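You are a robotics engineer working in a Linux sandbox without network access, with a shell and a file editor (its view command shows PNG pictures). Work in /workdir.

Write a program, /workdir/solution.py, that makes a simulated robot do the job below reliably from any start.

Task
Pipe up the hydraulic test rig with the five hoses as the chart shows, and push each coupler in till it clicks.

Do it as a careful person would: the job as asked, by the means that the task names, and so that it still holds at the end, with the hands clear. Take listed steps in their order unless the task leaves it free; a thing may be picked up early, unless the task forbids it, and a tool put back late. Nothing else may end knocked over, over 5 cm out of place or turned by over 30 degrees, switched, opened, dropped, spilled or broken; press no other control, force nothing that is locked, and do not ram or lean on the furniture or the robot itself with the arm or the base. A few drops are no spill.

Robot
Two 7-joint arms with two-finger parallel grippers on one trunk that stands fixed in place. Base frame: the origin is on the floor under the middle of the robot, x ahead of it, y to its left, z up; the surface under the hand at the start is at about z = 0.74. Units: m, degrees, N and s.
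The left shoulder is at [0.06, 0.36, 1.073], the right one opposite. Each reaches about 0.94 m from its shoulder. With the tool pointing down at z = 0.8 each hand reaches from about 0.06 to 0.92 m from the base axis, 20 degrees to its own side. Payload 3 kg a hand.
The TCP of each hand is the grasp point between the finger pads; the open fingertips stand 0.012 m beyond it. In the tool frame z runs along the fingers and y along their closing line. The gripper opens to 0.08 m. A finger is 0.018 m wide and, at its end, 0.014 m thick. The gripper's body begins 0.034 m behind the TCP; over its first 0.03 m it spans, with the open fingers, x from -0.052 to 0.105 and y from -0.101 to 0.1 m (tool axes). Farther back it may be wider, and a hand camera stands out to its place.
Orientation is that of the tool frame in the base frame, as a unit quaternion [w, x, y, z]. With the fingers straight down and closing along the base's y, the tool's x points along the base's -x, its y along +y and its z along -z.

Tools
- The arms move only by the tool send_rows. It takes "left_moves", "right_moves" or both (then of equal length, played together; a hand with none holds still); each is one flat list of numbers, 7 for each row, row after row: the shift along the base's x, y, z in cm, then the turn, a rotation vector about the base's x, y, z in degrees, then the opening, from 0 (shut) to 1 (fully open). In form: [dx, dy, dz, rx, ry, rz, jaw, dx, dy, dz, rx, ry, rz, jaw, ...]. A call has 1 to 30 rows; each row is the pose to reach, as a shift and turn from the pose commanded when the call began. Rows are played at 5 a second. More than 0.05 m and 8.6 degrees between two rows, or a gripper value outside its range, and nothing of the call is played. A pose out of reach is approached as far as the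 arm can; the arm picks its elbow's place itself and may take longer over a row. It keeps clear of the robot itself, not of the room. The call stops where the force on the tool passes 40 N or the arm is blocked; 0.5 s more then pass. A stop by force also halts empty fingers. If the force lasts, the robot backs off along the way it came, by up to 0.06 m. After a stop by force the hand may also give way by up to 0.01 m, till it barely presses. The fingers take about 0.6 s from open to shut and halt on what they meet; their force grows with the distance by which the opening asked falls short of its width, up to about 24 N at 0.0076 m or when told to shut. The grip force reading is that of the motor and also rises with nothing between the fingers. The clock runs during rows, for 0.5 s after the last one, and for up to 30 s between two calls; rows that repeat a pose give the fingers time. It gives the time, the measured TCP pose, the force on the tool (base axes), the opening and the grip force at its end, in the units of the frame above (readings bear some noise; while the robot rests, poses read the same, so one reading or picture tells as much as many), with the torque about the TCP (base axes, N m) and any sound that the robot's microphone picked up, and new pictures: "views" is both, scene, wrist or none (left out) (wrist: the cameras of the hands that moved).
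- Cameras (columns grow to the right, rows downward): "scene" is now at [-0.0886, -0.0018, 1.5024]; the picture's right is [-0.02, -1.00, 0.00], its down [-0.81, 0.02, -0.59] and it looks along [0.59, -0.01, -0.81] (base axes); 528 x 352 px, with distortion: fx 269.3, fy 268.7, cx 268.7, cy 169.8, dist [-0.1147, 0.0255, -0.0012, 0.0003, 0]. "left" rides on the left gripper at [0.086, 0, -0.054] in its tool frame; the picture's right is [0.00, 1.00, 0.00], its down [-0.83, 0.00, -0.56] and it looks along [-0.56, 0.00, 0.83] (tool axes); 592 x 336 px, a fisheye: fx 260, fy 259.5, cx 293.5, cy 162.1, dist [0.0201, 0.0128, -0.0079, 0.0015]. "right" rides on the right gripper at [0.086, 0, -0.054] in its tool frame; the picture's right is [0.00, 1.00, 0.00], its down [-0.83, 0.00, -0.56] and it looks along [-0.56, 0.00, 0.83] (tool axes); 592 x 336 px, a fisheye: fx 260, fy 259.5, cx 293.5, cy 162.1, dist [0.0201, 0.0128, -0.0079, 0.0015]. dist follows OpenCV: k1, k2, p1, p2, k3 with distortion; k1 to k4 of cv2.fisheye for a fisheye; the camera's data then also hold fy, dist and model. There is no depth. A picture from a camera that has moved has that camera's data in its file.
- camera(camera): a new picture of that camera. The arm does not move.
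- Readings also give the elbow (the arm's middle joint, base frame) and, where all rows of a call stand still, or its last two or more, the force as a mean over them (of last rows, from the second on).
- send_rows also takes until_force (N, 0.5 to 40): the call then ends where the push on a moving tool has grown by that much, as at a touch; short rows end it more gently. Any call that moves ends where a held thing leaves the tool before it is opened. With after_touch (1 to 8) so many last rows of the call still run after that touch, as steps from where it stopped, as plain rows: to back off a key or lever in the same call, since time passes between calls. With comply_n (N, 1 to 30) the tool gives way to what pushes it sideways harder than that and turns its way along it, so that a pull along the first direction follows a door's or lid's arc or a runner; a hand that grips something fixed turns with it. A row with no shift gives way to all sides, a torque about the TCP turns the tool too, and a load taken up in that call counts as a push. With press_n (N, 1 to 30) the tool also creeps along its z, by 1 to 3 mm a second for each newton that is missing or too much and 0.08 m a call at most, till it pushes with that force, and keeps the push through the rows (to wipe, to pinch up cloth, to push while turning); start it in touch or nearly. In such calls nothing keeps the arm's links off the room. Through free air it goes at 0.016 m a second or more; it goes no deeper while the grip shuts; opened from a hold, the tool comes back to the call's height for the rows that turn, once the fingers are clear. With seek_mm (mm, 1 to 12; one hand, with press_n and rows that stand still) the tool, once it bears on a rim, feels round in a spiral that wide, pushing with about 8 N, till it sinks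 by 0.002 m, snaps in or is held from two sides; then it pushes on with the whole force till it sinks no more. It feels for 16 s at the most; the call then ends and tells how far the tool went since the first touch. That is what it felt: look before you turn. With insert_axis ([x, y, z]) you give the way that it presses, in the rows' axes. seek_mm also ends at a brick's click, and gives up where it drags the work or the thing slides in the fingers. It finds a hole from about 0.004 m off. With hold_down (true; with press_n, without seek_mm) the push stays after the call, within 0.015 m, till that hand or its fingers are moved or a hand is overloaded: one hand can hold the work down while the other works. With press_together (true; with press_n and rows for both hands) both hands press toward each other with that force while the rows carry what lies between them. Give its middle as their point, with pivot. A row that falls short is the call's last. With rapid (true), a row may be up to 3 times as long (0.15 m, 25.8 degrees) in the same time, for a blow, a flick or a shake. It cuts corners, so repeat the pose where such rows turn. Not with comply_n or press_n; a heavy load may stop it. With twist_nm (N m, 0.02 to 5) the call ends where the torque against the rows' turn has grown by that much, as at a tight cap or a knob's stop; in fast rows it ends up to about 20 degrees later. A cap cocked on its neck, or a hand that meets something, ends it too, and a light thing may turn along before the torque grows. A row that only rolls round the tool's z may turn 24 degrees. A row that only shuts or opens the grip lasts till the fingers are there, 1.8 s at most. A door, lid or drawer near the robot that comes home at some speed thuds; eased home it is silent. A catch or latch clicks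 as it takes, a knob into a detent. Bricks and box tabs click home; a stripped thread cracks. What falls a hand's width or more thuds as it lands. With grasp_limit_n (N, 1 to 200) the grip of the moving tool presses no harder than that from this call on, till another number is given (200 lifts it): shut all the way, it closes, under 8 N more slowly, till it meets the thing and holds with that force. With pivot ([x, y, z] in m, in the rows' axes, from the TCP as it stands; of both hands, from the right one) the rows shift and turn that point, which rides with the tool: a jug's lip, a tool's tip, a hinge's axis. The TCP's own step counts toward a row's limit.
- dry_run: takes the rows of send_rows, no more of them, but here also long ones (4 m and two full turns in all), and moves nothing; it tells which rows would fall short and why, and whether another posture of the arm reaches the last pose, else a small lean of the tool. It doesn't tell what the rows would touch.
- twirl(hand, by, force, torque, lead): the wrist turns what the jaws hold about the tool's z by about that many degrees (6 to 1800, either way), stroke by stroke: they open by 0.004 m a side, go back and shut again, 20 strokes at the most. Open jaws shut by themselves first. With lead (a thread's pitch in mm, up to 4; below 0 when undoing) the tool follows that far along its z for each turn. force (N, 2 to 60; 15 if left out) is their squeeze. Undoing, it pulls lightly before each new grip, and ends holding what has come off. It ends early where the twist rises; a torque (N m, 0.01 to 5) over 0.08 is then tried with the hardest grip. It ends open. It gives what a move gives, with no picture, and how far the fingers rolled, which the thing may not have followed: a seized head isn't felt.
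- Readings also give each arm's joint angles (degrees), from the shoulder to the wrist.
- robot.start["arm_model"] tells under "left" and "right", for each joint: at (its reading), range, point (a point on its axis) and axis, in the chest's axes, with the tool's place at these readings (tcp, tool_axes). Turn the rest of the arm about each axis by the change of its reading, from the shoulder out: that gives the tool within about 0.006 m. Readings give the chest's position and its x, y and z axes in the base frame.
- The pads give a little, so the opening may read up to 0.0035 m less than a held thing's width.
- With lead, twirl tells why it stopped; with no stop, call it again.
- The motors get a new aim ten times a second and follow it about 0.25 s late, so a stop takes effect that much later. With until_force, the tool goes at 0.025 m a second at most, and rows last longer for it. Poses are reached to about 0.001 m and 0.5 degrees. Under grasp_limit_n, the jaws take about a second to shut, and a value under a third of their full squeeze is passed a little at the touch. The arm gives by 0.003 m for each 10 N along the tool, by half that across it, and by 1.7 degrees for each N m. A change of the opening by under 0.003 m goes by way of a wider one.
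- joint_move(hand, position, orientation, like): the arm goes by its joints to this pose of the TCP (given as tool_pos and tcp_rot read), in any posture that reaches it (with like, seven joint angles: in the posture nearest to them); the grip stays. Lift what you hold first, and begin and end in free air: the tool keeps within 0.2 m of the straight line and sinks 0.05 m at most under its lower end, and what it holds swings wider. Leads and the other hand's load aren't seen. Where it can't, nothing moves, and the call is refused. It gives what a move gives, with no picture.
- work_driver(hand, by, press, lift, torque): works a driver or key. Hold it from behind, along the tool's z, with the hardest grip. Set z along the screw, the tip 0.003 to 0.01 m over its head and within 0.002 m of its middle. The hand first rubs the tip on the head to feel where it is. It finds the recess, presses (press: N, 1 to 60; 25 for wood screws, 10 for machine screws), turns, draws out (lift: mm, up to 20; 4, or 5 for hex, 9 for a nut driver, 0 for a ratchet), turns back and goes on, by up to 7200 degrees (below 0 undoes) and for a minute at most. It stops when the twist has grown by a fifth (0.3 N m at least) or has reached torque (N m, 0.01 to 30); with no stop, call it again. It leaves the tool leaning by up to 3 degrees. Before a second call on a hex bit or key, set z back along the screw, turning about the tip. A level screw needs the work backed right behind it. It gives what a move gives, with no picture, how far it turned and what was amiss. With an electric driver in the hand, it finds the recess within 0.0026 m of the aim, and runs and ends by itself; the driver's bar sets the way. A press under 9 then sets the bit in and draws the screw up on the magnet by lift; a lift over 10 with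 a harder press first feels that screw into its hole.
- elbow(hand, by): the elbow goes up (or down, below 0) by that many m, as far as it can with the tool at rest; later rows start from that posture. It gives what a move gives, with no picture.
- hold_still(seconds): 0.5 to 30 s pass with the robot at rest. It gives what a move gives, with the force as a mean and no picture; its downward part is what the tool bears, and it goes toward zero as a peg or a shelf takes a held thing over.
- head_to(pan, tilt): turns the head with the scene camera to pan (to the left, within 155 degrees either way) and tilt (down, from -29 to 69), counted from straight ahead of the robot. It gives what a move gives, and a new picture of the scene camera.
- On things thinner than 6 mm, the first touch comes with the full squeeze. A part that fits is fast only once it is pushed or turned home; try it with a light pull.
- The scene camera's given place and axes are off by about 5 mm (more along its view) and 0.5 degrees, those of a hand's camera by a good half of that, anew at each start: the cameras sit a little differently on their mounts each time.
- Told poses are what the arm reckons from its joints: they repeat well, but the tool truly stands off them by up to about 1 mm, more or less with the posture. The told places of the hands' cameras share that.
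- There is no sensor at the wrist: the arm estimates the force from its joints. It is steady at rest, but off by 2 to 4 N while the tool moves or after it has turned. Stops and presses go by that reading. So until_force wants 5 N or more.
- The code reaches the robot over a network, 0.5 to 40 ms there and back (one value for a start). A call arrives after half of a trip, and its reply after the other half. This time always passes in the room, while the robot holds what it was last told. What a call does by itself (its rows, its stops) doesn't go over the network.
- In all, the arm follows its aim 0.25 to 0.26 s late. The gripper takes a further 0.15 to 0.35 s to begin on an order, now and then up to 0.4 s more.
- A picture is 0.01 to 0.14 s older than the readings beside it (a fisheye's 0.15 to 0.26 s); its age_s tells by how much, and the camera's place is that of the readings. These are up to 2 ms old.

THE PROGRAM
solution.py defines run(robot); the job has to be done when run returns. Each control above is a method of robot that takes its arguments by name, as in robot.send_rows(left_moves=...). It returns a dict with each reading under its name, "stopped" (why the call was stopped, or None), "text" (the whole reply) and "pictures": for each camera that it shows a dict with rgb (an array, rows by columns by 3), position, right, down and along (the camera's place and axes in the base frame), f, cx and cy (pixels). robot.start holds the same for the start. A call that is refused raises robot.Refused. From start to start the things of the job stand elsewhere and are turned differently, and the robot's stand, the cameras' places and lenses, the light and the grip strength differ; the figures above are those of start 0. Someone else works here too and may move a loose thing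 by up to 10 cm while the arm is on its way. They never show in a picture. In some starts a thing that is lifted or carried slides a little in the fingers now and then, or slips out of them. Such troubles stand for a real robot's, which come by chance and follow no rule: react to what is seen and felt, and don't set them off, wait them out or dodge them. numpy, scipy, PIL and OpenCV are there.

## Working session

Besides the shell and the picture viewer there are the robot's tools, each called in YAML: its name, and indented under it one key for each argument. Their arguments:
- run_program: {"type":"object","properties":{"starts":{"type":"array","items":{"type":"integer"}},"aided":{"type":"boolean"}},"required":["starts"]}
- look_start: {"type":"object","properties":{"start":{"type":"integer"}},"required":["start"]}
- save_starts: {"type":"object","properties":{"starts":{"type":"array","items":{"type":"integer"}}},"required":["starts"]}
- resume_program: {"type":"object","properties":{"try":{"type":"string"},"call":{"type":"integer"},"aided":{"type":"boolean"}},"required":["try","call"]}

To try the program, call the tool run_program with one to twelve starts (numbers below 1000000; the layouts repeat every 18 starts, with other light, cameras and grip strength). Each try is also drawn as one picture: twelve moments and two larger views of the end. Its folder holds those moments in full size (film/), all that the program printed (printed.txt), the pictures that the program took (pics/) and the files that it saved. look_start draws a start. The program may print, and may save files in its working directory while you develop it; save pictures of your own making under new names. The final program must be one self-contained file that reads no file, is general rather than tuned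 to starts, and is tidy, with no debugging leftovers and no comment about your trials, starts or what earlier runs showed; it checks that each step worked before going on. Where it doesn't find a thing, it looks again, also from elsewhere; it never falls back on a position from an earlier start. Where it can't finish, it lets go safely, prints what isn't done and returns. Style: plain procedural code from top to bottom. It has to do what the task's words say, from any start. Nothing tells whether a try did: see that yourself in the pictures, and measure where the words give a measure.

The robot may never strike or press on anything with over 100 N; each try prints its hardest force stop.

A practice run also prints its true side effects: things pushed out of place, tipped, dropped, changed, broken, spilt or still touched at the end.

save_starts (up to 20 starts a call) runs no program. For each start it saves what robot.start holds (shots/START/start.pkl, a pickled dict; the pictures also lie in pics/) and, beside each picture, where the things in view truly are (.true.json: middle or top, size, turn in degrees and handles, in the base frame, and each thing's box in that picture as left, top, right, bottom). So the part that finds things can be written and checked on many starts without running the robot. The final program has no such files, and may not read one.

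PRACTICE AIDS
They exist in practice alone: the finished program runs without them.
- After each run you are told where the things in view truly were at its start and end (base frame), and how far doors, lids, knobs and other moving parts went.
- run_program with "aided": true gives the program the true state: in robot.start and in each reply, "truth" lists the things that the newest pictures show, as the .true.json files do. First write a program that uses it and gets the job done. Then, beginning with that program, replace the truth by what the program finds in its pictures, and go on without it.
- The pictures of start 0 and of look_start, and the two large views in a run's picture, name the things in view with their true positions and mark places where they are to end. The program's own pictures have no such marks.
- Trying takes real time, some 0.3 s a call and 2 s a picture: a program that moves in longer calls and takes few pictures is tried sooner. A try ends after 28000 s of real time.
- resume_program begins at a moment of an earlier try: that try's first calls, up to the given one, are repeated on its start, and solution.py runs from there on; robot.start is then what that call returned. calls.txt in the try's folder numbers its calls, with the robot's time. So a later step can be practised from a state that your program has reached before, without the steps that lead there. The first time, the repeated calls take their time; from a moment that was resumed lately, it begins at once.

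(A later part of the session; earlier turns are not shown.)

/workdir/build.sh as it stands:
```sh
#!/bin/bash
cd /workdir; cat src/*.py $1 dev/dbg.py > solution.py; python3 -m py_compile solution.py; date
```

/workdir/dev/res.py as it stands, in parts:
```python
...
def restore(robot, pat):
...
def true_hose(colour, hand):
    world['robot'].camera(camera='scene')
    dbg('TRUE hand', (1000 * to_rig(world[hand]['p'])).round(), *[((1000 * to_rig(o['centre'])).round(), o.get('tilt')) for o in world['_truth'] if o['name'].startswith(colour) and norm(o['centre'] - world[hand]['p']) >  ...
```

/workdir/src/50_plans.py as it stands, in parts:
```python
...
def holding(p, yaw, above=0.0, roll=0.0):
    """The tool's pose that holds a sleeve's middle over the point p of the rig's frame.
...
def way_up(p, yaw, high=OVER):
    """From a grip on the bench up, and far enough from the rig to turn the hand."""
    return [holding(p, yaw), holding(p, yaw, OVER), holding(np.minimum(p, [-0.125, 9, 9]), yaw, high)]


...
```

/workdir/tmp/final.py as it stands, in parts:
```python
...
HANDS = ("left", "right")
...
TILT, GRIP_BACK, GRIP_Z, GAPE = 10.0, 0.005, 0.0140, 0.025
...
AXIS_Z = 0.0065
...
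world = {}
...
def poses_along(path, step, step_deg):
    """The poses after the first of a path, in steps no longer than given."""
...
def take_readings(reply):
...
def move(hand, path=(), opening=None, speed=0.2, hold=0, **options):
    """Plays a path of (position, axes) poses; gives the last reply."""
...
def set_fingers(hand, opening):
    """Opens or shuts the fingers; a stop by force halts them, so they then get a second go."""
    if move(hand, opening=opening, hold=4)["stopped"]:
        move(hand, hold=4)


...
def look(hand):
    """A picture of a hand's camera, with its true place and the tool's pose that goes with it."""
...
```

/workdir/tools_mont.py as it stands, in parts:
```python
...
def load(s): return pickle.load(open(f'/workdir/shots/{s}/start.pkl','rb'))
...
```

```bash
cd /workdir && cat src/60_steps.py
```

```text
# ---------------------------------------------------------------- the steps of the job

def touch_down(hand, depth):
    """Lowers the hand till it touches, slowly where the bench should be, by depth below."""
    way = [shifted(hand, -down * Z)[0] for down in np.arange(depth - 0.003, depth + 0.006, 0.0008)]
    if not move(hand, way, speed=0.012, until_force=6)["stopped"]:
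        raise Failed("the fingers did not meet the bench")
    dbg('touch', round(to_rig(world[hand]["p"])[2], 4))


def close_look(hand, end):
    """Follows a lying coupler with the hand's camera till the hand stands right over it; gives its place and yaw."""
    colour, p, yaw = end["colour"], end["p"], end["yaw"]
    for _ in range(3):
        glide(hand, [holding(p, yaw, 0.045)], hold=1)
        view = look(hand, 'close_' + colour)
        before = p, yaw
        p, yaw, match = fit_lying(view, colour, p, yaw)
        if match < 1.2:
            around = bench_map(view, *(before[0][:2, None] + np.arange(-0.075, 0.075, 0.001)))
            near = [other for other in find_ends(around) if other["colour"] == colour]
            p, yaw = (near[0]["p"], near[0]["yaw"]) if near else (p + X, yaw)
        if norm(p - end["p"]) > 0.035 or abs(wrap(yaw - end["yaw"])) > 30 or finger_gap(holding(p, yaw)) < 0.002:
            break
        if match >= 1.2 and norm(p - before[0]) < 0.009 and abs(wrap(yaw - before[1])) < 17:
            return p, yaw
    raise Failed(f"the {colour} coupler does not lie where it did")


def pick_up(plan):
    """Grips a coupler's sleeve, or the hose at the plan's grip; gives how far ahead of the TCP that is held."""
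    hand, end, (p, yaw), exact = plan["hand"], plan["end"], plan["grip"], "port" in plan
    arm = world[hand]
    swing(hand, *holding(p, yaw, OVER), rehearse(hand, plan["q"][None], way_up(p, yaw)[:2])[0][0])
    arm["opening"] = GAPE + np.clip(grip_room(plan["others"], p, yaw) - 0.007, 0, 0.008)
    if exact:
        p, yaw = close_look(hand, end)
    glide(hand, [holding(p, yaw, 0.028), holding(p, yaw, 0.016)], speed=0.1)
    for force in (6, 8):
        if not move(hand, [holding(p, yaw, 0.0003)], speed=0.012, until_force=force)["stopped"]:
            break
    if to_rig(arm["p"])[2] > GRIP_Z + 0.002:
        raise Failed("the fingers came down on something")
    set_fingers(hand, 0.0)
    if not (0.0105 if exact else 0.001) < arm["width"] < 0.0152:
        set_fingers(hand, GAPE)
        raise Failed(f"the fingers missed the {end['colour']} hose")
    arm["holds"] = True
    return (from_rig(p) - arm["p"]) @ heading(world["rig_yaw"] + yaw) + 0.0008


def lay_down(hand):
    """Lowers what the hand holds onto the bench, lets go and rises."""
    arm = world[hand]
    if move(hand, shifted(hand, (GRIP_Z + 0.003 - to_rig(arm["p"])[2]) * Z), speed=0.025, until_force=7)["stopped"]:
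        move(hand, shifted(hand, 0.002 * Z))
    set_fingers(hand, GAPE)
    yaw = yaw_of(-arm["R"][:, 0]) - world["rig_yaw"]
    p = to_rig(arm["p"]) + GRIP_BACK * heading(yaw) + (AXIS_Z - GRIP_Z) * Z
    move(hand, [holding(p, yaw, above) for above in (0.01, 0.02, 0.03, 0.127)])


def line_up(hand, colour, port, ahead):
    """Looks at the held coupler and its port; gives the tool's pose that sets its tip level at the port's mouth."""
    glide(hand, [before_port(port, 0.05)], speed=0.1, hold=1)
    view = look(hand, 'held_' + colour)
    p, R, match = fit_held(view, colour, ahead)
    ring = find_ring(view, from_rig(PORTS[port]), 0.005)
    dbg('ring', None if ring is None else (1000 * (to_rig(ring) - PORTS[port])).round(1), 'ahead %.4f' % ahead)
    if ring is None:
        ring = from_rig(PORTS[port])
    tip = (p + TIP_END * R[:, 0] - view["tool_p"]) @ view["tool_R"]
    rise = np.degrees(np.arcsin(R[:, 0] @ view["tool_R"] @ tool_axes(0, TILT)[2]))
    for left in range(8) if match > 0.9 else ():
        tool = before_port(port, 0)[1] @ turn(Y, rise - left)
        if hand_gap(ring - tool @ tip + (TIP_END - SLEEVE_END) * heading(world["rig_yaw"]), tool, 0.014) > 0:
            dbg('rise %.1f left %d' % (rise, left))
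            return ring - tool @ tip, tool
    raise Failed(f"the {colour} coupler has slid in the fingers")


def push(hand, goal, force):
    """Moves the TCP slowly toward goal till the force has grown by so much, and eases off; gives the reply."""
    arm = world[hand]
    reply = move(hand, [(goal, arm["aim"][1])], speed=0.012, until_force=force)
    if not reply["stopped"]:
        move(hand, [(arm["p"], arm["aim"][1])])
    return reply


def plug_in(hand, colour, port, ahead):
    """Feels the held coupler into its port, pushes till it clicks, tries it with a light pull and lets go."""
    arm, inward = world[hand], heading(world["rig_yaw"])
    for _ in range(3):
        mouth, tool = line_up(hand, colour, port, ahead)
        glide(hand, [(mouth - 0.012 * inward, tool), (mouth - 0.005 * inward, tool)], speed=0.1)
        reply = move(hand, hold=20, press_n=18, seek_mm=4, insert_axis=inward.tolist())
        dbg('depth', (1000 * (arm['p'] - mouth)).round(1), 'snap' in reply["text"], (reply['stopped'] or '')[30:60])
        if "snap" not in reply["text"] and (arm["p"] - mouth) @ inward > 0.003:
            reply = push(hand, arm["p"] + 0.012 * inward, 22)
            dbg('pushed', (1000 * (arm['p'] - mouth)).round(1), 'snap' in reply["text"])
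        if "snap" in reply["text"]:
            break
    else:
        raise Failed(f"the {colour} coupler does not click in {PORT_NAMES[port]}")
    home = arm["aim"]
    if not touched(push(hand, home[0] - 0.008 * inward, 7)):
        raise Failed(f"the {colour} coupler does not hold in {PORT_NAMES[port]}")
    dbg('pull', (1000 * (arm['p'] - home[0])).round(1))
    world["plugged"].add(port)
    move(hand, [home], hold=1)
    set_fingers(hand, 0.022)
    glide(hand, shifted(hand, -0.004 * inward - 0.03 * tool[:, 2]), speed=0.06)
    glide(hand, shifted(hand, -0.04 * inward + 0.11 * Z))


def settle_tail(plan):
    """Drapes the held hose again, farther out, while its tail is seen too near the rig to be gripped."""
    hand, colour, place, farther = plan["hand"], plan["end"]["colour"], plan["tail"], 0.0
    for _ in range(2):
        bench = bench_map(look(hand, 'tail_' + colour), MAP_X[MAP_X < -0.025], place[1] + np.arange(-0.1, 0.1, 0.001))
        tails = [end for end in find_ends(bench) if end["colour"] == colour and end["score"] > 1.7]
        tail = max(tails + last_seen(bench, colour, PORTS[plan["port"]]), key=lambda end: end["score"], default=None)
        dbg('NOTE tail', tail and (tail['p'][:2].round(3), round(tail['yaw']), round(tail['score'], 1)))
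        if (not tail or tail["p"][0] < place[0] + 0.015
                or grip_room(plan["others"], tail["p"] + 0.006 * X, tail["yaw"]) > 0.003):
            return
        farther = min(farther + tail["p"][0] - place[0], 0.07)
        ways = [way_draping(colour, plan["port"], place - part * farther * X, plan["past"]) for part in (1.0, 0.6, 0.3)]
        ways = [way for way in ways if can_follow(hand, way + way_in(plan["port"]))]
        if not ways:
            return
        glide(hand, ways[0], speed=0.15, hold=1)


def connect(plan):
    """Takes a coupler from the bench to its port and plugs it in."""
    ahead = pick_up(plan)
    glide(plan["hand"], plan["way"], speed=0.15, hold=1)
    if "past" in plan:
        settle_tail(plan)
    plug_in(plan["hand"], plan["end"]["colour"], plan["port"], ahead)


def relay(plan):
    """Takes up a hose and lays it where its coupler can be gripped."""
    pick_up(plan)
    glide(plan["hand"], plan["way"], speed=0.15)
    lay_down(plan["hand"])


def rake(plan):
    """Sets the shut fingers on the bench and draws a hose away from the rig."""
    hand, way = plan["hand"], plan["way"]
    swing(hand, *way[0], plan["q"])
    glide(hand, way[1:3], opening=0.0, speed=0.12)
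    touch_down(hand, 0.012)
    rise = -0.001 if plan["pressing"] else 0.001
    stroke = shifted(hand, rise * Z) + shifted(hand, at_height(way[3][0] - way[2][0], rise))
    move(hand, stroke, speed=0.025, until_force=15)
    upright = world[hand]["p"] + 0.15 * Z, tool_axes(world["rig_yaw"], TILT)
    glide(hand, shifted(hand, 0.004 * heading(world["rig_yaw"]) + 0.004 * Z) + [upright])


def lift_clear(hand):
    arm = world[hand]
    if arm["p"][2] < TABLE_Z + 0.16:
        move(hand, [(at_height(arm["p"], TABLE_Z + 0.17) - 0.01 * heading(world["rig_yaw"]), arm["R"])], speed=0.12)


def back_out(plan):
    """After a step that failed: lays down what the hand still holds and lifts it clear."""
    hand, colour = plan["hand"], plan["end"]["colour"]
    arm, inward = world[hand], heading(world["rig_yaw"])
    if not arm["holds"] or arm["width"] < 0.0015:
        lift_clear(hand)
        return
    move(hand, shifted(hand, min(0.0, -0.065 - to_rig(arm["p"])[0]) * inward), speed=0.05)
    move(hand, [(at_height(arm["p"], max(arm["p"][2], TABLE_Z + 0.11)) - 0.03 * inward, arm["R"])], speed=0.1)
    places = stretching(resting_places(plan["others"], colour), colour, to_rig(arm["p"]), plan["tail"])
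    for p, yaw in [(p, yaw) for _, p, yaw in places if hand in hands_for(p)][:12] + [plan["grip"]]:
        way = [holding(p, yaw, 0.08), holding(p, yaw, 0.02)]
        if can_follow(hand, way):
            move(hand, way, speed=0.12)
            break
    lay_down(hand)


def lookout(hand, vantage=0):
    """The poses from which a hand's camera overlooks its half of the bench."""
    x, side, z, tilt = ((-0.08, 0.26, 0.26, -22), (-0.12, 0.17, 0.23, -15), (-0.02, 0.33, 0.32, -25))[vantage]
    return rig_pose(x, side if hand == "left" else -side, z, tilt=tilt)


def parked(hand):
    return rig_pose(-0.10, 0.50 if hand == "left" else -0.45, 0.28, tilt=-10)


def survey(vantage=0):
    """Maps the hoses with both hands' cameras, and checks that the plugged ones are still in their ports."""
    for hand in sorted(HANDS, key=lambda hand: abs(to_rig(world[hand]["p"])[1])):
        swing(hand, *lookout(hand, vantage))
        if world[hand]["opening"] > 0:
            set_fingers(hand, 0.0)
    views = [look(hand, 'over') for hand in HANDS]
    bench = map_hoses(views)
    pulled_out = {port for colour in COLOURS for port in ports_of(colour, True)
                  if not sits_in_port(bench, views, colour, port)}
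    if pulled_out and vantage == 0:
        dbg('NOTE pulled out', pulled_out)
        world["plugged"] -= pulled_out
        bench = map_hoses(views)
    dbg('ENDS', *['%s(%.0f,%.0f,%.0f)%.1f' % (e['colour'][:3], *1000 * e['p'][:2], e['yaw'], e['score']) for e in bench['ends']])
    return bench


def locate_rig(robot):
    """Finds the rig with the head's camera, then exactly from its ports with the hands' cameras."""
    p, yaw, score = find_rig(as_view(robot.start["pictures"]["scene"]))
    for pan, tilt in ((0, 52), (0, 40), (25, 50), (-25, 50)):
        if score < 0.68:
            for hand, side in zip(HANDS, (0.36, -0.36)):
                swing(hand, np.array([0.42, side, 1.12]), tool_axes(0))
            view = as_view(robot.head_to(pan=pan, tilt=tilt)["pictures"]["scene"])
            p, yaw, score = max((p, yaw, score), find_rig(view), key=lambda found: found[2])
    dbg('rig', p, yaw, score)
    if score < 0.5:
        raise Failed("the rig is not to be seen")
    world.update(rig_p=p, rig_yaw=yaw)
    for shift in (0.0, 0.03, -0.03):
        views = []
        for hand in HANDS:
            swing(hand, *lookout(hand))
        p, yaw, _ = find_rig(look("left" if shift else "right", 'rig'), np.r_[world["rig_p"][:2], world["rig_yaw"]])
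        dbg('rig', p, yaw, _)
        world.update(rig_p=p, rig_yaw=yaw)
        for hand, sides in zip(HANDS, ((0.2, 0.05), (-0.26, -0.08))):
            for side in sides:
                glide(hand, [rig_pose(-0.055, side + shift, 0.125, tilt=TILT)], hold=1)
                views.append(look(hand, 'ports'))
            glide(hand, [lookout(hand)])
        if fit_ports(views) >= 4 and fit_ports(views) >= 10:
            return
    raise Failed("the rig's ports are not to be seen")


def look_at_chart():
    """Reads the chart with a hand's camera, from up to four places."""
    for hand, side, tilt in (("right", -0.06, 15), ("left", 0.10, 15), ("right", -0.15, 25), ("left", 0.04, 25)):
        glide(hand, [rig_pose(0.02, side, 0.32, tilt=tilt)], hold=1)
        chart = read_chart(look(hand, 'chart'))
        glide(hand, [lookout(hand)])
        if chart:
            return chart
    raise Failed("the chart cannot be read")


def set_up(robot):
    """Finds how the hands' cameras sit, where the rig stands and what the chart shows."""
    take_readings(robot.start)
    for hand in HANDS:
        arm = world[hand]
        mount = find_mount(as_view(robot.start["pictures"][hand]), arm["width"])
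        arm.update(aim=(arm["p"], arm["R"]), opening=0.08, holds=False, mount=mount)
    locate_rig(robot)
    world["chart"] = look_at_chart()


def carry_out(plan):
    """Does one step with the other hand parked; its grip is remembered unless it plugged a port."""
    idle = HANDS[plan["hand"] == "left"]
    world["tried"].append((plan["hand"], *plan["grip"]))
    dbg('PLAN', _n[0] - 1, plan['step'].__name__, plan['hand'], plan['end']['colour'], plan['end']['p'][:2].round(3), PORT_NAMES[plan['port']] if 'port' in plan else 'at %d,%d,%d%s' % (*1000 * plan['grip'][0][:2], plan['grip'][1], ' press' * plan.get('pressing', 0)), 'far', plan.get('tail', X)[:2].round(3), 'cost %.1f' % plan['cost'])
    try:
        swing(idle, *parked(idle))
        plan["step"](plan)
    except Failed as failure:
        dbg('FAILED', failure)
        print("Trying anew:", failure)
        back_out(plan)
    if plan.get("port") in world["plugged"]:
        world["tried"].pop()


def pipe_up():
    """Looks, plans and acts till all ports are plugged; where there is no plan, looks again from elsewhere."""
    vantage = 0
    for steps_left in range(50, -1, -1):
        try:
            plan = plan_next(survey(vantage))
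        except Failed as failure:
            dbg('FAILED survey', failure)
            print("No look at the bench:", failure)
            plan = NO_PLAN
            for hand in HANDS:
                lift_clear(hand)
        vantage = vantage + 1 if plan["cost"] == np.inf else 0
        if len(world["plugged"]) == len(PORTS) or vantage == 3 or steps_left == 0:
            return
        if vantage == 0:
            carry_out(plan)


def run(robot):
    world.update(robot=robot, arm_model=robot.start["arm_model"], chest=np.array(robot.start["chest position"]),
                 left={}, right={}, rig_p=np.array([9.0, 0.0, TABLE_Z]), rig_yaw=0.0, plugged=set(), tried=[])
    try:
        set_up(robot)
        pipe_up()
    except Failed as failure:
        dbg('GAVE UP', failure)
        print("Stopped:", failure)
    missing = [name for port, name in enumerate(PORT_NAMES) if port not in world["plugged"]]
    dbg('RESULT', missing)
    print("Not connected: " + ", ".join(missing) if missing else "All ten couplers are in.")
```

```bash
cd /workdir && cat src/00_head.py src/40_arms.py; cat dev/fuzz.py; cat dev/res.py; cat tmp/x.py; cat dev/ba.py
```

```text
"""Pipes up the hydraulic test rig.

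The program finds the rig and reads the chart. Then, till all ten ports are plugged, it maps the hoses with
both hands' cameras and does the cheapest of three steps: it connects a coupler, lays a hose where its
coupler can be gripped, or rakes it away from the rig.
"""

import itertools

import cv2
import numpy as np
from scipy import ndimage
from scipy.optimize import least_squares
from scipy.spatial import cKDTree
from scipy.spatial.transform import Rotation as Rot

X, Y, Z = np.eye(3)
TABLE_Z = 0.74
HANDS = ("left", "right")
COLOURS = ("blue", "red", "yellow", "green", "black")
BRASS, BLACK = COLOURS.index("yellow"), COLOURS.index("black")

# The rig in its own frame: the origin lies on the table under the valve's middle port, x runs
# into the port face and y to the left. A part is x from, to, y from, to, z from, to, and a colour.
RIG_PARTS = [
    ((-0.003, 0.118, -0.370, 0.290, 0.000, 0.006), (45, 47, 52)),      # base plate
    ((0.000, 0.072, 0.205, 0.275, 0.000, 0.098), (170, 172, 178)),     # tank
    ((0.024, 0.046, 0.229, 0.251, 0.098, 0.107), (50, 52, 58)),        # its cap
    ((0.000, 0.050, 0.147, 0.193, 0.000, 0.078), (170, 130, 35)),      # pump
    ((0.050, 0.108, 0.153, 0.187, 0.000, 0.068), (130, 30, 30)),       # its motor
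    ((0.000, 0.060, -0.095, 0.095, 0.000, 0.078), (165, 166, 172)),    # valve
    ((0.022, 0.038, -0.026, -0.011, 0.078, 0.090), (170, 135, 50)),    # its two levers
    ((0.022, 0.038, -0.082, -0.066, 0.078, 0.090), (170, 135, 50)),
    ((0.000, 0.060, -0.169, -0.133, 0.000, 0.078), (80, 86, 98)),      # boom ram's two feet
    ((0.000, 0.060, -0.239, -0.203, 0.000, 0.078), (80, 86, 98)),
    ((0.015, 0.040, -0.246, -0.126, 0.078, 0.102), (205, 160, 40)),    # its barrel
    ((0.018, 0.038, -0.300, -0.246, 0.082, 0.099), (110, 115, 125)),   # its rod
    ((0.000, 0.060, -0.346, -0.306, 0.000, 0.078), (80, 86, 98)),      # tipper's foot
    ((0.012, 0.040, -0.340, -0.312, 0.078, 0.130), (50, 50, 55)),      # its barrel
    ((0.016, 0.036, -0.336, -0.316, 0.130, 0.158), (150, 150, 155)),   # its rod
]
RIG_BOXES = np.array([part[0] for part in RIG_PARTS])
PORT_NAMES = ("TANK", "PUMP", "T", "P", "A", "B", "C", "UP", "DOWN", "TIP")
PORTS = np.array([[0.0, y, 0.049] for y in
                  (0.239, 0.169, 0.074, 0.037, 0.0, -0.037, -0.074, -0.151, -0.221, -0.326)])

# The bench that the rig is bolted to, and the room behind it where the chart and cartons stand, in the rig's frame.
BENCH_FRONT, BENCH_LEFT, BENCH_RIGHT = -0.265, 0.550, -0.630
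MAP_X, MAP_Y = np.arange(-0.28, 0.12, 0.001), np.arange(BENCH_RIGHT, BENCH_LEFT, 0.001)
LOOPS_X, LOOPS_Y, LOOPS_Z = np.arange(-0.16, -0.023, 0.001), np.arange(-0.39, 0.30, 0.001), 0.044
BACK_BOXES = np.array([(0.12, 0.50, -0.42, 0.29, 0.0, 0.27), (0.24, 0.50, BENCH_RIGHT, BENCH_LEFT, 0.0, 0.15)])

# The hand in the tool frame: body, front box, camera, its bracket and the wrist.
HAND_BOXES = np.array([(-0.019, 0.019, -0.102, 0.102, -0.105, -0.035), (-0.052, -0.019, -0.017, 0.017, -0.082, -0.043),
                       (0.077, 0.106, -0.013, 0.013, -0.080, -0.049), (0.019, 0.090, -0.005, 0.005, -0.100, -0.068),
                       (-0.045, 0.045, -0.085, 0.085, -0.160, -0.105)])
FINGERTIP = 0.012
CAMERA_P = np.array([0.0863, 0.0, -0.0537])
CAMERA_R = np.array([[0.0, -0.82741, -0.5616], [1.0, 0.0, 0.0], [0.0, -0.5616, 0.82741]])

# The grip: the tool's tilt, the TCP behind the sleeve's middle and over the bench, and the opening.
TILT, GRIP_BACK, GRIP_Z, GAPE = 10.0, 0.005, 0.0140, 0.025
# How far over a grip the hand may turn freely.
OVER = 0.115

# The hoses: their colours as shares of the bench's, and their lengths from sleeve to sleeve.
SHARES = np.array([(0.33, 0.52, 0.95), (1.12, 0.33, 0.31), (1.27, 1.06, 0.23), (0.34, 0.77, 0.42)])
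LENGTHS = dict(blue=0.31, red=0.29, yellow=0.30, green=0.32, black=0.37)
# How far behind a coupler that is held level its stiff hose hangs down.
HANG = 0.11

# A coupler along its axis, from the middle of its six-sided sleeve, and that axis over the bench.
TIP_END, SLEEVE_END, FERRULE_END = 0.020, 0.010, -0.0195
TIP_RADIUS, SLEEVE_RADIUS, FERRULE_RADIUS = 0.0025, 0.0075, 0.0038
AXIS_Z = 0.0065
# Seen from behind, its rounded edges make it seem to droop by so many degrees.
ROUNDED_EDGES = 2.2

# What is known so far: the robot, each arm's state, the rig's place, the chart and the plugged ports.
world = {}


class Failed(Exception):
    """A step did not work."""


# ---------------------------------------------------------------- the arms' kinematics

def shoulder(hand):
    return world["chest"] + world["arm_model"][hand]["point"][0]


def joint_frames(hand, q):
    """For a batch of joint angles: the TCP, the tool's axes and each joint's point and axis."""
    model = world["arm_model"][hand]
    spin, shift = np.tile(np.eye(3), (len(q), 1, 1)), np.tile(world["chest"], (len(q), 1))
    points, axes = [], []
    for k, (point, axis) in enumerate(zip(np.array(model["point"]), unit(model["axis"]))):
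        points.append(spin @ point + shift)
        axes.append(spin @ axis)
        angle = np.radians(q[:, k] - model["at"][k])[:, None, None]
        cross = np.array([[0, -axis[2], axis[1]], [axis[2], 0, -axis[0]], [-axis[1], axis[0], 0]])
        spin = spin @ (np.eye(3) + np.sin(angle) * cross + (1 - np.cos(angle)) * (cross @ cross))
        shift = points[-1] - spin @ point
    return (spin @ np.array(model["tcp"]) + shift, spin @ np.array(model["tool_axes"]).T,
            np.stack(points, 1), np.stack(axes, 1))


def joints_toward(hand, q, p, R, rounds):
    """Least joint motion toward a pose, as the robot moves; gives the joints and what is left over."""
    for _ in range(rounds):
        tcp, tool, points, axes = joint_frames(hand, q)
        jacobian = np.concatenate([np.cross(axes, tcp[:, None] - points), axes], 2)
        error = np.c_[p - tcp, 0.5 * np.cross(tool, R, axis=-2).sum(-1)]
        square = jacobian.transpose(0, 2, 1) @ jacobian + 1e-4 * np.eye(6)
        step = np.degrees(jacobian @ np.linalg.solve(square, error[..., None]))[..., 0]
        q = q + step * np.minimum(1, 25 / (np.abs(step).max(1, keepdims=True) + 1e-9))
        left_over = norm(error * [1, 1, 1, 0.2, 0.2, 0.2])
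        if left_over.max() < 0.02 / rounds:
            break
    return q, left_over


def arm_balls(hand, q):
    """Balls that cover the arm from the elbow to the fingers: their middles and radii."""
    tcp, tool, points, axes = joint_frames(hand, q)
    inward = -1 if hand == "left" else 1
    elbow, wrist, back = points[:, 3], points[:, 5], -tool[:, :, 2]
    up_arm = -axes[:, 4] * inward
    balls = [(elbow + 0.06 * axes[:, 3], 0.068), (elbow - 0.06 * axes[:, 3], 0.068), (wrist + 0.28 * up_arm, 0.065),
             (wrist + 0.14 * up_arm + 0.04 * inward * axes[:, 5], 0.08), (wrist, 0.062),
             (wrist + 0.08 * inward * axes[:, 5], 0.058), (tcp + 0.24 * back, 0.06), (tcp + 0.14 * back, 0.075),
             (tcp + 0.07 * back + 0.07 * tool[:, :, 1], 0.045), (tcp + 0.07 * back - 0.07 * tool[:, :, 1], 0.045),
             (tcp + 0.06 * back + 0.09 * tool[:, :, 0], 0.025), (tcp + 0.06 * back, 0.056), (tcp + 0.01 * back, 0.03)]
    return np.stack([middle for middle, _ in balls], 1), np.array([radius for _, radius in balls])


def hand_gap(p, R, opening=None, plugged=()):
    """The hand's least distance from the rig, the chart and plugged couplers; given an opening, with its fingers."""
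    boxes = list(HAND_BOXES)
    if opening is not None:
        boxes.append((-0.009, 0.009, -opening / 2 - 0.014, opening / 2 + 0.014, -0.035, FINGERTIP))
    points = np.concatenate([np.stack(np.meshgrid(*[np.linspace(lo, hi, 2 + int((hi - lo) / 0.012)) for lo, hi in
                                                    np.reshape(box, (3, 2))]), -1).reshape(-1, 3) for box in boxes])
    couplers = [(-0.036, 0.0, y - 0.008, y + 0.008, 0.0, z + 0.007) for _, y, z in PORTS[list(plugged)]]
    return float(gap_to_boxes(to_rig(p + points @ R.T), np.array([*RIG_BOXES, *BACK_BOXES, *couplers])).min())


def finger_gap(pose, opening=GAPE):
    """The same for the hand with its fingers, among the couplers that are plugged by now."""
    return hand_gap(*pose, opening, world["plugged"])


def posture_room(hand, q):
    """How far postures stay from the joints' ends, the wall and the arm's own foot, in degrees; 2 mm count as one."""
    ends = np.array(world["arm_model"][hand]["range"])
    room = np.minimum(q - ends[:, 0], ends[:, 1] - q).min(1)
    middles, radii = arm_balls(hand, q)
    wall = (to_rig(middles)[..., 1] - radii).min(1) - BENCH_RIGHT
    foot = (norm((middles - shoulder(hand))[:, 6:, :2]) - radii[6:]).min(1) - 0.095
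    return np.minimum.reduce([room, q[:, 3] - 35, 4 + wall / 0.002, 4 + foot / 0.002])


def postures_for(hand, p, R):
    """Joint angles that reach a pose, with the elbow in various places."""
    inward = -1 if hand == "left" else 1
    swing = inward * yaw_of(p - shoulder(hand))
    spin = wrap(swing - inward * yaw_of(-R[:, 0]) + 45) - 45
    seeds = [[swing + lean, 15, -lean, 125, wrist, 30, spin + lap - wrist] for lap in (-360, 0, 360)
             for lean in (-40, -20, 0, 20, 40, 60) for wrist in (-80, -40, 0, 40, 80)
             if -240 < spin + lap - wrist < 150]
    q, left_over = joints_toward(hand, np.array(seeds, float), p, R, 12)
    return q[(left_over < 0.002) & (posture_room(hand, q) > 4)]


def poses_along(path, step, step_deg):
    """The poses after the first of a path, in steps no longer than given."""
    poses = []
    for (p0, R0), (p1, R1) in zip(path, path[1:]):
        spin = Rot.from_matrix(R1 @ R0.T).as_rotvec()
        count = max(1, int(np.ceil(max(norm(p1 - p0) / step, np.degrees(norm(spin)) / step_deg))))
        parts = np.arange(1, count + 1)[:, None] / count
        poses += zip(p0 + parts * (p1 - p0), Rot.from_rotvec(parts * spin).as_matrix() @ R0)
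    return poses


def rehearse(hand, q, path):
    """Where postures end that follow a path, and at what cost; infinite if they cannot."""
    first, q, room, travel = q, q.copy(), np.full(len(q), 90.0), np.zeros(len(q))
    for p, R in poses_along(path, 0.04, 15):
        going = room > 4
        if not going.any():
            break
        moved, left_over = joints_toward(hand, q[going], p, R, 4)
        room[going] = np.minimum(room[going], np.where(left_over < 0.015, posture_room(hand, moved), -1))
        stride = np.abs(moved - q[going]).max(1)
        travel[going] += stride + 10 * np.maximum(stride - 30, 0)
        q[going] = moved
    cost = (np.maximum(20 - room, 0) / 10) ** 2 + travel / 400 + np.abs(np.c_[first, q][:, [2, 4, 9, 11]]).sum(1) / 400
    return q, np.where(room > 4, cost, np.inf)


def can_follow(hand, way):
    """Whether the arm gets along a way from where it is now."""
    return rehearse(hand, world[hand]["q"][None], [world[hand]["aim"]] + way)[1][0] < np.inf


def best_posture(hand, path):
    """The posture at a path's start that follows it most easily, and its cost."""
    postures = postures_for(hand, *path[0])
    if len(postures) == 0:
        return None, np.inf
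    costs = rehearse(hand, postures, path)[1]
    return postures[costs.argmin()], float(costs.min())


# ---------------------------------------------------------------- moving and looking

def take_readings(reply):
    for hand in HANDS:
        if hand + "_tool_pos" in reply:
            w, x, y, z = reply[hand + "_tcp_rot"]
            world[hand].update(p=np.array(reply[hand + "_tool_pos"], float), R=Rot.from_quat([x, y, z, w]).as_matrix(),
                               q=np.array(reply[hand + "_joint angles"], float), width=reply[hand + "_grip_width"],
                               force=np.array(reply[hand + "_force"], float))
    return reply


def move(hand, path=(), opening=None, speed=0.2, hold=0, **options):
    """Plays a path of (position, axes) poses; gives the last reply."""
    arm = world[hand]
    if opening is not None:
        arm.update(opening=opening, holds=False)
    poses = poses_along([arm["aim"]] + list(path), speed / 5, 8.0)
    poses += [poses[-1] if poses else arm["aim"]] * hold
    while True:
        batch, poses = poses[:22], poses[22:]
        p0, R0 = arm["aim"]
        rows = [np.r_[100 * (p - p0), Rot.from_matrix(R @ R0.T).as_rotvec(degrees=True), arm["opening"] / 0.08]
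                for p, R in batch]
        try:
            reply = take_readings(world["robot"].send_rows(**{hand + "_moves": np.ravel(rows).tolist()}, **options))
        except world["robot"].Refused as refusal:
            return dict(stopped=f"refused: {refusal}", text="")
        if not reply["stopped"] and norm(arm["p"] - batch[-1][0]) > 0.012:
            reply = dict(reply, stopped="it fell short")
        if not reply["stopped"]:
            arm["aim"] = batch[-1]
        elif touched(reply):
            line = poses_along([arm["aim"]] + batch, 0.0002, 1.0)
            arm["aim"] = min(line, key=lambda pose: norm(pose[0] - arm["p"]))
        else:
            arm["aim"] = (arm["p"], arm["R"])
        if reply["stopped"] or not poses:
            return reply


def touched(reply):
    return "as much as was asked" in (reply["stopped"] or "")


def glide(hand, path, **options):
    """A move that is meant to meet nothing."""
    reply = move(hand, path, **options)
    if reply["stopped"]:
        raise Failed(f"the {hand} hand: {reply['stopped'].split(';')[0]}")


def set_fingers(hand, opening):
    """Opens or shuts the fingers; a stop by force halts them, so they then get a second go."""
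    if move(hand, opening=opening, hold=4)["stopped"]:
        move(hand, hold=4)


def shifted(hand, shift):
    p, R = world[hand]["aim"]
    return [(p + shift, R)]


def by_joints(hand, p, R, q):
    """Goes by the joints to a pose, in the posture q; false if the robot finds no way there."""
    arm, (x, y, z, w) = world[hand], Rot.from_matrix(R).as_quat().tolist()
    try:
        reply = world["robot"].joint_move(hand=hand, position=p.tolist(), orientation=[w, x, y, z], like=q.tolist())
    except world["robot"].Refused:
        dbg('NOTE refused', hand, to_rig(p).round(3), q.round())
        return False
    take_readings(reply)
    arm["aim"] = (arm["p"], arm["R"])
    if reply["stopped"] or norm(arm["p"] - p) > 0.01:
        raise Failed(f"the {hand} arm was stopped: {reply['stopped']}")
    arm["aim"] = (p, R)
    return True


def swing(hand, p, R, q=None):
    """Goes through free air to a pose, in the posture q; from higher up if the direct way is not clear."""
    arm = world[hand]
    if q is None:
        q, _ = best_posture(hand, [(p, R), (p, R)])
    if q is None:
        raise Failed(f"the {hand} arm does not reach {p.round(2)}")
    if np.abs(q - arm["q"]).max() < 8 and norm(arm["p"] - p) < 0.003 and np.abs(arm["R"] - R).max() < 0.02:
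        return
    passed = zip(*joint_frames(hand, np.linspace(arm["q"], q, 16)[1:-1])[:2])
    clear = all(hand_gap(*pose, 0.04) > 0.025 and pose[0][2] > TABLE_Z + 0.09 for pose in passed)
    if clear and by_joints(hand, p, R, q):
        return
    ends = np.array(world["arm_model"][hand]["range"])
    high = np.clip(joints_toward(hand, q[None], p + 0.13 * Z, R, 6)[0], ends[:, 0] + 10, ends[:, 1] - 10)
    if not by_joints(hand, *[part[0] for part in joint_frames(hand, high)[:2]], high[0]):
        raise Failed(f"the {hand} arm has no way to {p.round(2)}")
    if not by_joints(hand, p, R, q):
        glide(hand, [(p, R)])


def rig_pose(x, y, z, yaw=0.0, tilt=0.0, roll=0.0):
    return from_rig([x, y, z]), tool_axes(world["rig_yaw"] + yaw, tilt, roll)


def look(hand, tag=''):
    """A picture of a hand's camera, with its true place and the tool's pose that goes with it."""
    arm, view = world[hand], as_view(world["robot"].camera(camera=hand)["pictures"][hand])
    tool = view["R"] @ CAMERA_R.T
    view.update(tool_R=tool, tool_p=view["p"] - tool @ CAMERA_P, width=arm["width"])
    if arm["mount"] is None and arm["width"] > 0.07:
        arm["mount"] = find_mount(view, arm["width"])
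    dbg_save(tag, view if arm["mount"] is None else remounted(view, arm["mount"]), hand)
    return view if arm["mount"] is None else remounted(view, arm["mount"])


_plan_next = plan_next
_rng = [None, 0]
def plan_next(bench):
    if _rng[0] is None: _rng[0] = np.random.default_rng(int(world['rig_p'][0] * 1e7) % 100000)
    r = _rng[0]; loose = [e for e in bench['ends'] if e['colour'] not in begun()]
    half = [c for c in begun() if ports_of(c, False)]
    if loose and not half and _rng[1] < 3 * (len(begun()) + 1):
        for _ in range(3):
            end = loose[r.integers(len(loose))]; others = other_hoses(bench, end['colour']); kmin = int(r.choice([0, 0, 9, 13, 17, 21]))
            g = relay_grips; globals()['relay_grips'] = lambda e, o: [x for x in g(e, o) if x[2] >= kmin]
            plan = plan_relay(dict(end, under=crossing_over(bench, end)), others); globals()['relay_grips'] = g
            if plan['cost'] < 22:
                _rng[1] += 1; dbg('FUZZ', kmin)
                return dict(plan, end=end, others=others)
    return _plan_next(bench)

# ---- resume harness
def restore(robot, pat):
    import glob, pickle
    best = None
    for f in glob.glob('/workdir/runs/%s.pkl' % pat):
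        d = pickle.load(open(f, 'rb')); w = d['world']
        e = abs(w['_t'] - robot.start['time_s']) + 1000 * sum(norm(w[h]['p'] - robot.start[h + '_tool_pos']) for h in HANDS)
        if best is None or e < best[0]: best = (e, f, d)
    world.update(best[2]['world'], robot=robot)
    dbg('restored', best[:2])
    return best[2]['hand'], best[1][:-4].split('_')[-1]
def true_held(hand, colour):
    v = look(hand, 'probe_' + colour)
    R0 = v['tool_R'] @ tool_axes(0, TILT).T; p0 = v['tool_p'] + R0 @ [0, 0, AXIS_Z - GRIP_Z]
    o = min([o for o in world['_truth'] if o['name'] == colour + ' hose coupler'], key=lambda o: norm(o['centre'] - p0))
    dbg('TRUE in hand', (1000 * (o['centre'] - p0) @ R0).round(1), 'pitch', 90 - o['tilt'], 'rig', (1000 * to_rig(o['centre'])).round(1))
def true_hose(colour, hand):
    world['robot'].camera(camera='scene')
    dbg('TRUE hand', (1000 * to_rig(world[hand]['p'])).round(), *[((1000 * to_rig(o['centre'])).round(), o.get('tilt')) for o in world['_truth'] if o['name'].startswith(colour) and norm(o['centre'] - world[hand]['p']) > .03])

def run(robot):
    restore(robot,'032_start102/025_over'); take_readings(robot.start)
    for h in HANDS: world[h]['aim']=(world[h]['p'],world[h]['R'])
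    h='right'; world[h]['opening']=0.0
    g=np.array([-.2,.184,AXIS_Z]); s=np.array([-.16,-.04,AXIS_Z])
    for p,z in ((g,.07),(g,.145),((g+s)/2,.11),(s,.08),(s,.05),(s,.015),(s,.003)):
        move(h,[holding(p,-90,z)],speed=.15); true_hose('blue',h)
    look('right','x'); look('left','x')
__name__='y'; exec(open('/workdir/dev/fin.py').read())
import re
# before / after of steps, with the hand's path drawn in: ba.py run/start/pic ...
ims=[]
for a in sys.argv[1:]:
    r,s,n=a.split('/'); d='runs/%03d_start%s'%(int(r),s); n=int(n); T=open(d+'/log.txt').read()
    over=[int(m) for m in re.findall(r'pic (\d+) over left',T)]; nx=[k for k in over if k>n][0]
    seg=T[T.index('PLAN %d '%n):T.index('pic %d over'%nx)]
    P=[(json.loads(m),w) for m,w in re.findall(r'send_ . (\[[^\]]*\]) F \[[^\]]*\] w (\S+)',seg)]
    print(a,*['(%d,%d,%d|%.1f)'%(*p,1000*float(w)) for p,w in P if p[2]<250],re.findall('heard.*',seg))
    for k in (n,nx):
        im=top([shot('%s/%03d_over.pkl'%(d,j)) for j in (k,k+1)])
        for p,w in P:
            if p[2]<20: cv2.circle(im,(int((520-p[1])/2),int((40-p[0])/2)),5,(255,0,255),1)
        ims.append(label(im,'%s/%d'%(s,k),(3,170)))
mont(ims,2,'tmp/a.png')
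```

```bash
cd /workdir && python3 dev/ba.py 34/104/63 34/16/40
```

```text
34/104/63 (-217,-141,30|33.0) (-218,-142,14|33.0) (-218,-141,14|2.1) (-210,99,28|2.1) (-210,99,17|2.1) (-210,99,17|25.2) (-210,99,144|25.2) ['heard: thud, thud, thud']
34/16/40 (-220,-410,30|33.0) (-220,-410,14|33.0) (-220,-410,14|2.4) (-198,-68,163|2.4) (-185,129,29|2.0) (-185,129,16|2.0) (-185,129,16|25.2) (-185,129,143|25.2) ['heard: thud, thud', 'heard: thud']
```

View /workdir/tmp/a.png

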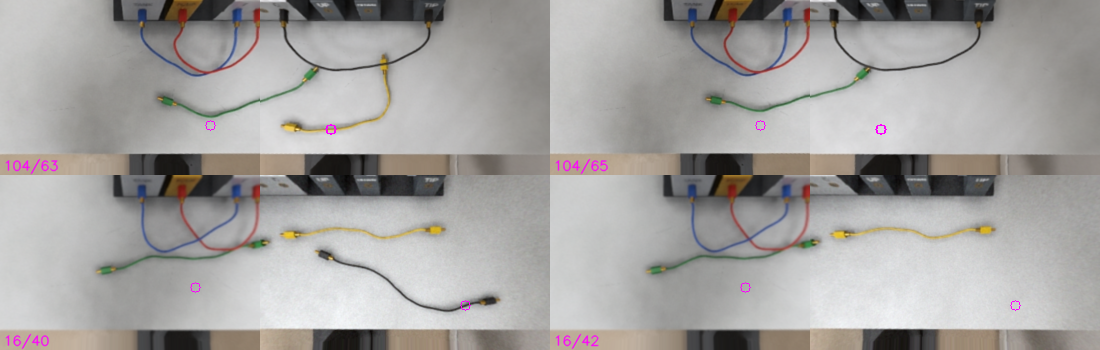

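```bash
cd /workdir && awk '/PLAN 63 /,/pic 66 over/' runs/034_start104/log.txt | cut -c1-220; echo; awk '/PLAN 40 /,/pic 43 over/' runs/034_start16/log.txt | cut -c1-220
```

```text
[738 c362] PLAN 63 relay right yellow [-0.213 -0.062] at -218,-136,93 far [-0.104 -0.25 ] cost 12.2
[744 c363]    . joint l [-99.8, 499.7, 280.1] F [-0.9, 2.2, -0.6] w 0.0 31.4 q -10 -14 -2 140 -3 64 -11 
[747 c364]    . joint r [-218.3, -141.3, 129.2] F [-0.6, 0.2, 1.1] w 0.0 33.6 q 16 -8 14 162 20 38 -80 
[749 c365]    . send_ r [-217.9, -141.2, 30.4] F [-0.1, 0.3, 0.5] w 0.033 0.0 q 11 15 25 162 46 4 -104 
[751 c366]    . send_ r [-218.2, -142.0, 14.7] F [-0.5, -0.2, -0.7] w 0.033 0.0 q -5 24 40 161 53 -8 -113 
[752 c367]    . send_ r [-218.1, -141.1, 14.8] F [-0.3, -1.1, -0.9] w 0.0021 42.9 q -5 24 41 161 53 -9 -113 
[757 c368]    . send_ r [-210.1, 99.4, 28.6] F [1.1, -1.2, 0.7] w 0.0021 43.2 q 38 29 15 139 -4 6 -36 
[758 c369]    . send_ r [-210.2, 99.9, 17.3] F [-0.9, -0.2, 0.1] w 0.0021 42.6 q 38 30 14 138 -4 4 -36 
[760 c370]    . send_ r [-210.2, 99.9, 17.4] F [-1.2, -0.1, -0.2] w 0.0252 0.0 q 38 30 14 138 -4 4 -36 
[762 c371]    . send_ r [-210.1, 99.0, 144.2] F [-0.8, 0.0, -1.1] w 0.0252 0.1 q 28 10 26 142 5 21 -41  heard: thud, thud, thud
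[764 c372]    . joint r [-80.5, -260.2, 260.4] F [-0.6, 2.8, 0.8] w 0.0252 0.0 q 6 -3 0 131 3 74 5 
[765 c373]    . send_ r [-80.4, -260.2, 260.2] F [0.2, 2.0, 0.9] w 0.0 32.5 q 6 -3 0 131 3 75 5 
[767 c374]    . joint l [-80.1, 258.8, 259.5] F [0.6, 3.3, -0.9] w 0.0 31.8 q 4 0 13 127 6 74 14 
[767 c375] pic 65 over left
[767 c376] pic 66 over right

[383 c216] PLAN 40 relay right black [-0.21 -0.46] at -221,-405,107 far [-0.124 -0.146] cost 12.5
[390 c217]    . joint l [-99.6, 499.6, 280.5] F [1.5, -0.1, -0.4] w 0.0 26.0 q -16 -12 -2 139 -4 63 -16 
[394 c218]    . joint r [-220.0, -411.0, 128.8] F [-0.1, -2.0, -0.8] w 0.0 25.1 q -6 -11 -8 164 11 46 -130 
[396 c219]    . send_ r [-220.5, -410.5, 30.5] F [0.5, -0.7, 1.1] w 0.033 0.2 q -5 10 0 166 42 15 -154 
[398 c220]    . send_ r [-220.1, -410.0, 14.8] F [1.3, -0.9, 0.0] w 0.033 0.1 q -11 15 9 164 58 8 -168 
[400 c221]    . send_ r [-220.0, -410.1, 14.7] F [1.3, -1.2, -0.6] w 0.0024 37.0 q -11 15 9 164 58 8 -168 
[404 c222]    . send_ r [-198.4, -68.6, 163.8] F [-0.4, -0.4, -1.4] w 0.0024 36.9 q 28 3 14 140 9 54 -173 
[407 c223]    . send_ r [-185.1, 129.8, 29.1] F [1.3, -0.3, -0.8] w 0.002 37.6 q 39 40 19 110 -21 42 -199 
[409 c224]    . send_ r [-185.0, 129.9, 16.8] F [-0.7, -0.5, 0.6] w 0.002 36.8 q 40 42 18 109 -22 41 -198 
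[410 c225]    . send_ r [-185.0, 129.9, 16.8] F [-0.6, -0.3, 0.3] w 0.0252 0.1 q 40 42 18 109 -22 41 -198 
[412 c226]    . send_ r [-185.0, 129.3, 143.8] F [-0.9, 0.2, 0.1] w 0.0252 0.0 q 35 27 24 112 -14 53 -204  heard: thud, thud
[418 c227]    . joint r [-80.1, -260.2, 260.3] F [1.8, 1.9, -0.7] w 0.0252 0.0 q 16 -2 -3 129 4 74 10  heard: thud
[420 c228]    . send_ r [-80.0, -260.3, 260.1] F [1.2, 2.5, -0.6] w 0.0 27.5 q 16 -2 -3 129 4 74 10 
[422 c229]    . joint l [-79.7, 260.4, 259.8] F [2.7, -0.9, -1.2] w 0.0 25.8 q 7 -3 4 130 4 74 9 
[422 c230] pic 42 over left
[422 c231] pic 43 over right
```

```bash
cd /workdir && cat > tmp/x.py <<'E'

def run(robot):
    t = robot.start['time_s']
    col = 'yellow' if t > 600 else 'black'
    restore(robot, '034_start104/063_over' if t > 600 else '034_start16/040_over'); take_readings(robot.start)
    for h in HANDS: world[h]['aim']=(world[h]['p'],world[h]['R'])
    h='right'; world[h]['opening']=0.0
    true_hose(col,h); look('right','x'); look('left','x')
    set_fingers(h, GAPE); true_hose(col,h); look('right','x'); look('left','x')
E
./build.sh "dev/res.py tmp/x.py"; grep -n "^36[6-9]\|^37[01]" runs/034_start104/calls.txt | cut -c1-120; grep -n "^22[2-6]" runs/034_start16/calls.txt | cut -c1-120
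```

```text
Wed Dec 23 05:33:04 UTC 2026
366:366 750.7 s send_rows
367:367 752.4 s send_rows
368:368 757.1 s send_rows
369:369 758.2 s send_rows
370:370 760.0 s send_rows
371:371 761.6 s send_rows
222:222 404.5 s send_rows
223:223 407.4 s send_rows
224:224 408.6 s send_rows
225:225 410.3 s send_rows
226:226 412.0 s send_rows
```

resume_program:
  try: "034_start16"
  call: 224
  aided: true

```text
start 16: the program ran to its end; ended at 411 s after 7 calls; force stops 0; side effects: black hose is still touched; picture: runs/035_start16/film.png
truly, at the start (base frame, m): blue hose middle [0.334, 0.054, 0.744]; blue hose coupler middle [0.345, 0.203, 0.746], turned 49.0 degrees; blue hose coupler middle [0.324, -0.096, 0.746], turned 53.0 degrees; red hose middle [0.484, 0.236, 0.744]; red hose coupler middle [0.487, 0.376, 0.746], turned 42.0 degrees; red hose coupler middle [0.48, 0.096, 0.746], turned 55.0 degrees; yellow hose middle [0.487, -0.199, 0.744]; yellow hose coupler middle [0.482, -0.054, 0.746], turned 63.0 degrees; yellow hose coupler middle [0.493, -0.343, 0.746], turned 53.0 degrees; green hose middle [0.438, 0.162, 0.744]; green hose coupler middle [0.412, 0.315, 0.746], turned 58.0 degrees; green hose coupler middle [0.464, 0.009, 0.746], turned 95.0 degrees; black hose middle [0.431, -0.215, 0.744]; black hose coupler middle [0.405, -0.037, 0.746], turned 70.0 degrees; black hose coupler middle [0.456, -0.393, 0.746], turned 104.0 degrees
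truly, at the end (base frame, m): blue hose middle [0.482, 0.172, 0.784]; blue hose coupler middle [0.551, 0.08, 0.79], turned 70.0 degrees; blue hose coupler middle [0.55, 0.245, 0.79], turned -134.0 degrees; red hose middle [0.482, 0.102, 0.778]; red hose coupler middle [0.551, 0.043, 0.79], turned 90.0 degrees; red hose coupler middle [0.55, 0.175, 0.79], turned -82.0 degrees; yellow hose middle [0.487, -0.198, 0.744]; yellow hose coupler middle [0.482, -0.053, 0.746], turned 90.0 degrees; yellow hose coupler middle [0.493, -0.343, 0.746], turned 86.0 degrees; green hose middle [0.438, 0.162, 0.744]; green hose coupler middle [0.412, 0.315, 0.746], turned 54.0 degrees; green hose coupler middle [0.464, 0.009, 0.746], turned 97.0 degrees; black hose middle [0.3, 0.086, 0.691]; black hose coupler middle [0.376, 0.184, 0.747], turned -8.0 degrees
```

resume_program:
  try: "034_start104"
  call: 369
  aided: true

```text
start 104: the program ran to its end; ended at 760 s after 7 calls; force stops 0; side effects: yellow hose is still touched; green hose is still touched; picture: runs/036_start104/film.png
truly, at the start (base frame, m): blue hose middle [0.428, 0.192, 0.744]; blue hose coupler middle [0.407, 0.341, 0.746], turned 118.0 degrees; blue hose coupler middle [0.434, 0.041, 0.746], turned 108.0 degrees; red hose middle [0.548, 0.157, 0.744]; red hose coupler middle [0.586, 0.29, 0.746], turned 10.0 degrees; red hose coupler middle [0.526, 0.016, 0.746], turned 92.0 degrees; yellow hose middle [0.465, -0.254, 0.744]; yellow hose coupler middle [0.471, -0.109, 0.746], turned 38.0 degrees; yellow hose coupler middle [0.46, -0.399, 0.746], turned 25.0 degrees; green hose middle [0.404, -0.003, 0.744]; green hose coupler middle [0.36, 0.144, 0.746], turned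 95.0 degrees; green hose coupler middle [0.424, -0.157, 0.746], turned 81.0 degrees; black hose middle [0.484, -0.425, 0.744]; black hose coupler middle [0.448, -0.249, 0.746], turned 95.0 degrees; black hose coupler middle [0.512, -0.603, 0.746], turned 106.0 degrees; hose chart middle [0.861, -0.13, 0.873], turned -89.0 degrees
truly, at the end (base frame, m): blue hose middle [0.482, 0.105, 0.777]; blue hose coupler middle [0.551, 0.03, 0.79], turned -86.0 degrees; blue hose coupler middle [0.551, 0.195, 0.79], turned 131.0 degrees; red hose middle [0.484, 0.069, 0.782]; red hose coupler middle [0.55, 0.125, 0.789], turned 86.0 degrees; red hose coupler middle [0.551, -0.007, 0.79], turned 12.0 degrees; yellow hose middle [0.304, 0.029, 0.727]; yellow hose coupler middle [0.345, 0.138, 0.749], turned -173.0 degrees; yellow hose coupler middle [0.265, -0.007, 0.618], turned -54.0 degrees; green hose middle [0.402, -0.005, 0.744]; green hose coupler middle [0.4, 0.147, 0.747], turned -103.0 degrees; green hose coupler middle [0.455, -0.148, 0.747], turned -49.0 degrees; black hose middle [0.482, -0.243, 0.781]; black hose coupler middle [0.55, -0.118, 0.791], turned -18.0 degrees; black hose coupler middle [0.55, -0.37, 0.79], turned -92.0 degrees
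```

```bash
cd /workdir && cat > tmp/x.py <<'E'

def run(robot):
    import pickle
    t = robot.start['time_s']
    col = 'yellow' if t > 600 else 'black'
    d, n = ('034_start104', 63) if t > 600 else ('034_start16', 40)
    restore(robot, '%s/%03d_over' % (d, n + 1)); take_readings(robot.start)
    views = [pickle.load(open('/workdir/runs/%s/%03d_over.pkl' % (d, k), 'rb'))['view'] for k in (n, n + 1)]
    for h in HANDS: world[h]['aim']=(world[h]['p'],world[h]['R'])
    h='right'; world[h]['opening']=0.0
    if t > 600:
        g=np.array([-.218,-.136,AXIS_Z]); s=np.array([-.21,.105,AXIS_Z]); y0,y1=93,90; high=.165; beh=.075
    else:
        g=np.array([-.221,-.405,AXIS_Z]); s=np.array([-.185,.125,AXIS_Z]); y0,y1=107,-90; high=.255; beh=.055
    way = way_up(g,y0,high)[1:]+[holding(s+.7*(beh-.04)*Y,y1,max(.08,beh+.03)),holding(s,y1,.05),holding(s,y1,.015)]
    P = poses_along([world[h]['aim']]+way, .03, 8)
    for k in range(0,len(P),3):
        move(h,P[k:k+3],speed=.151); true_hose(col,h)
E
./build.sh "dev/res.py tmp/x.py"; python3 -c "
import pickle; print(pickle.load(open('runs/034_start16/040_over.pkl','rb')).keys())"
```

```text
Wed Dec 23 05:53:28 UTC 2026
dict_keys(['view', 'hand', 'world'])
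```

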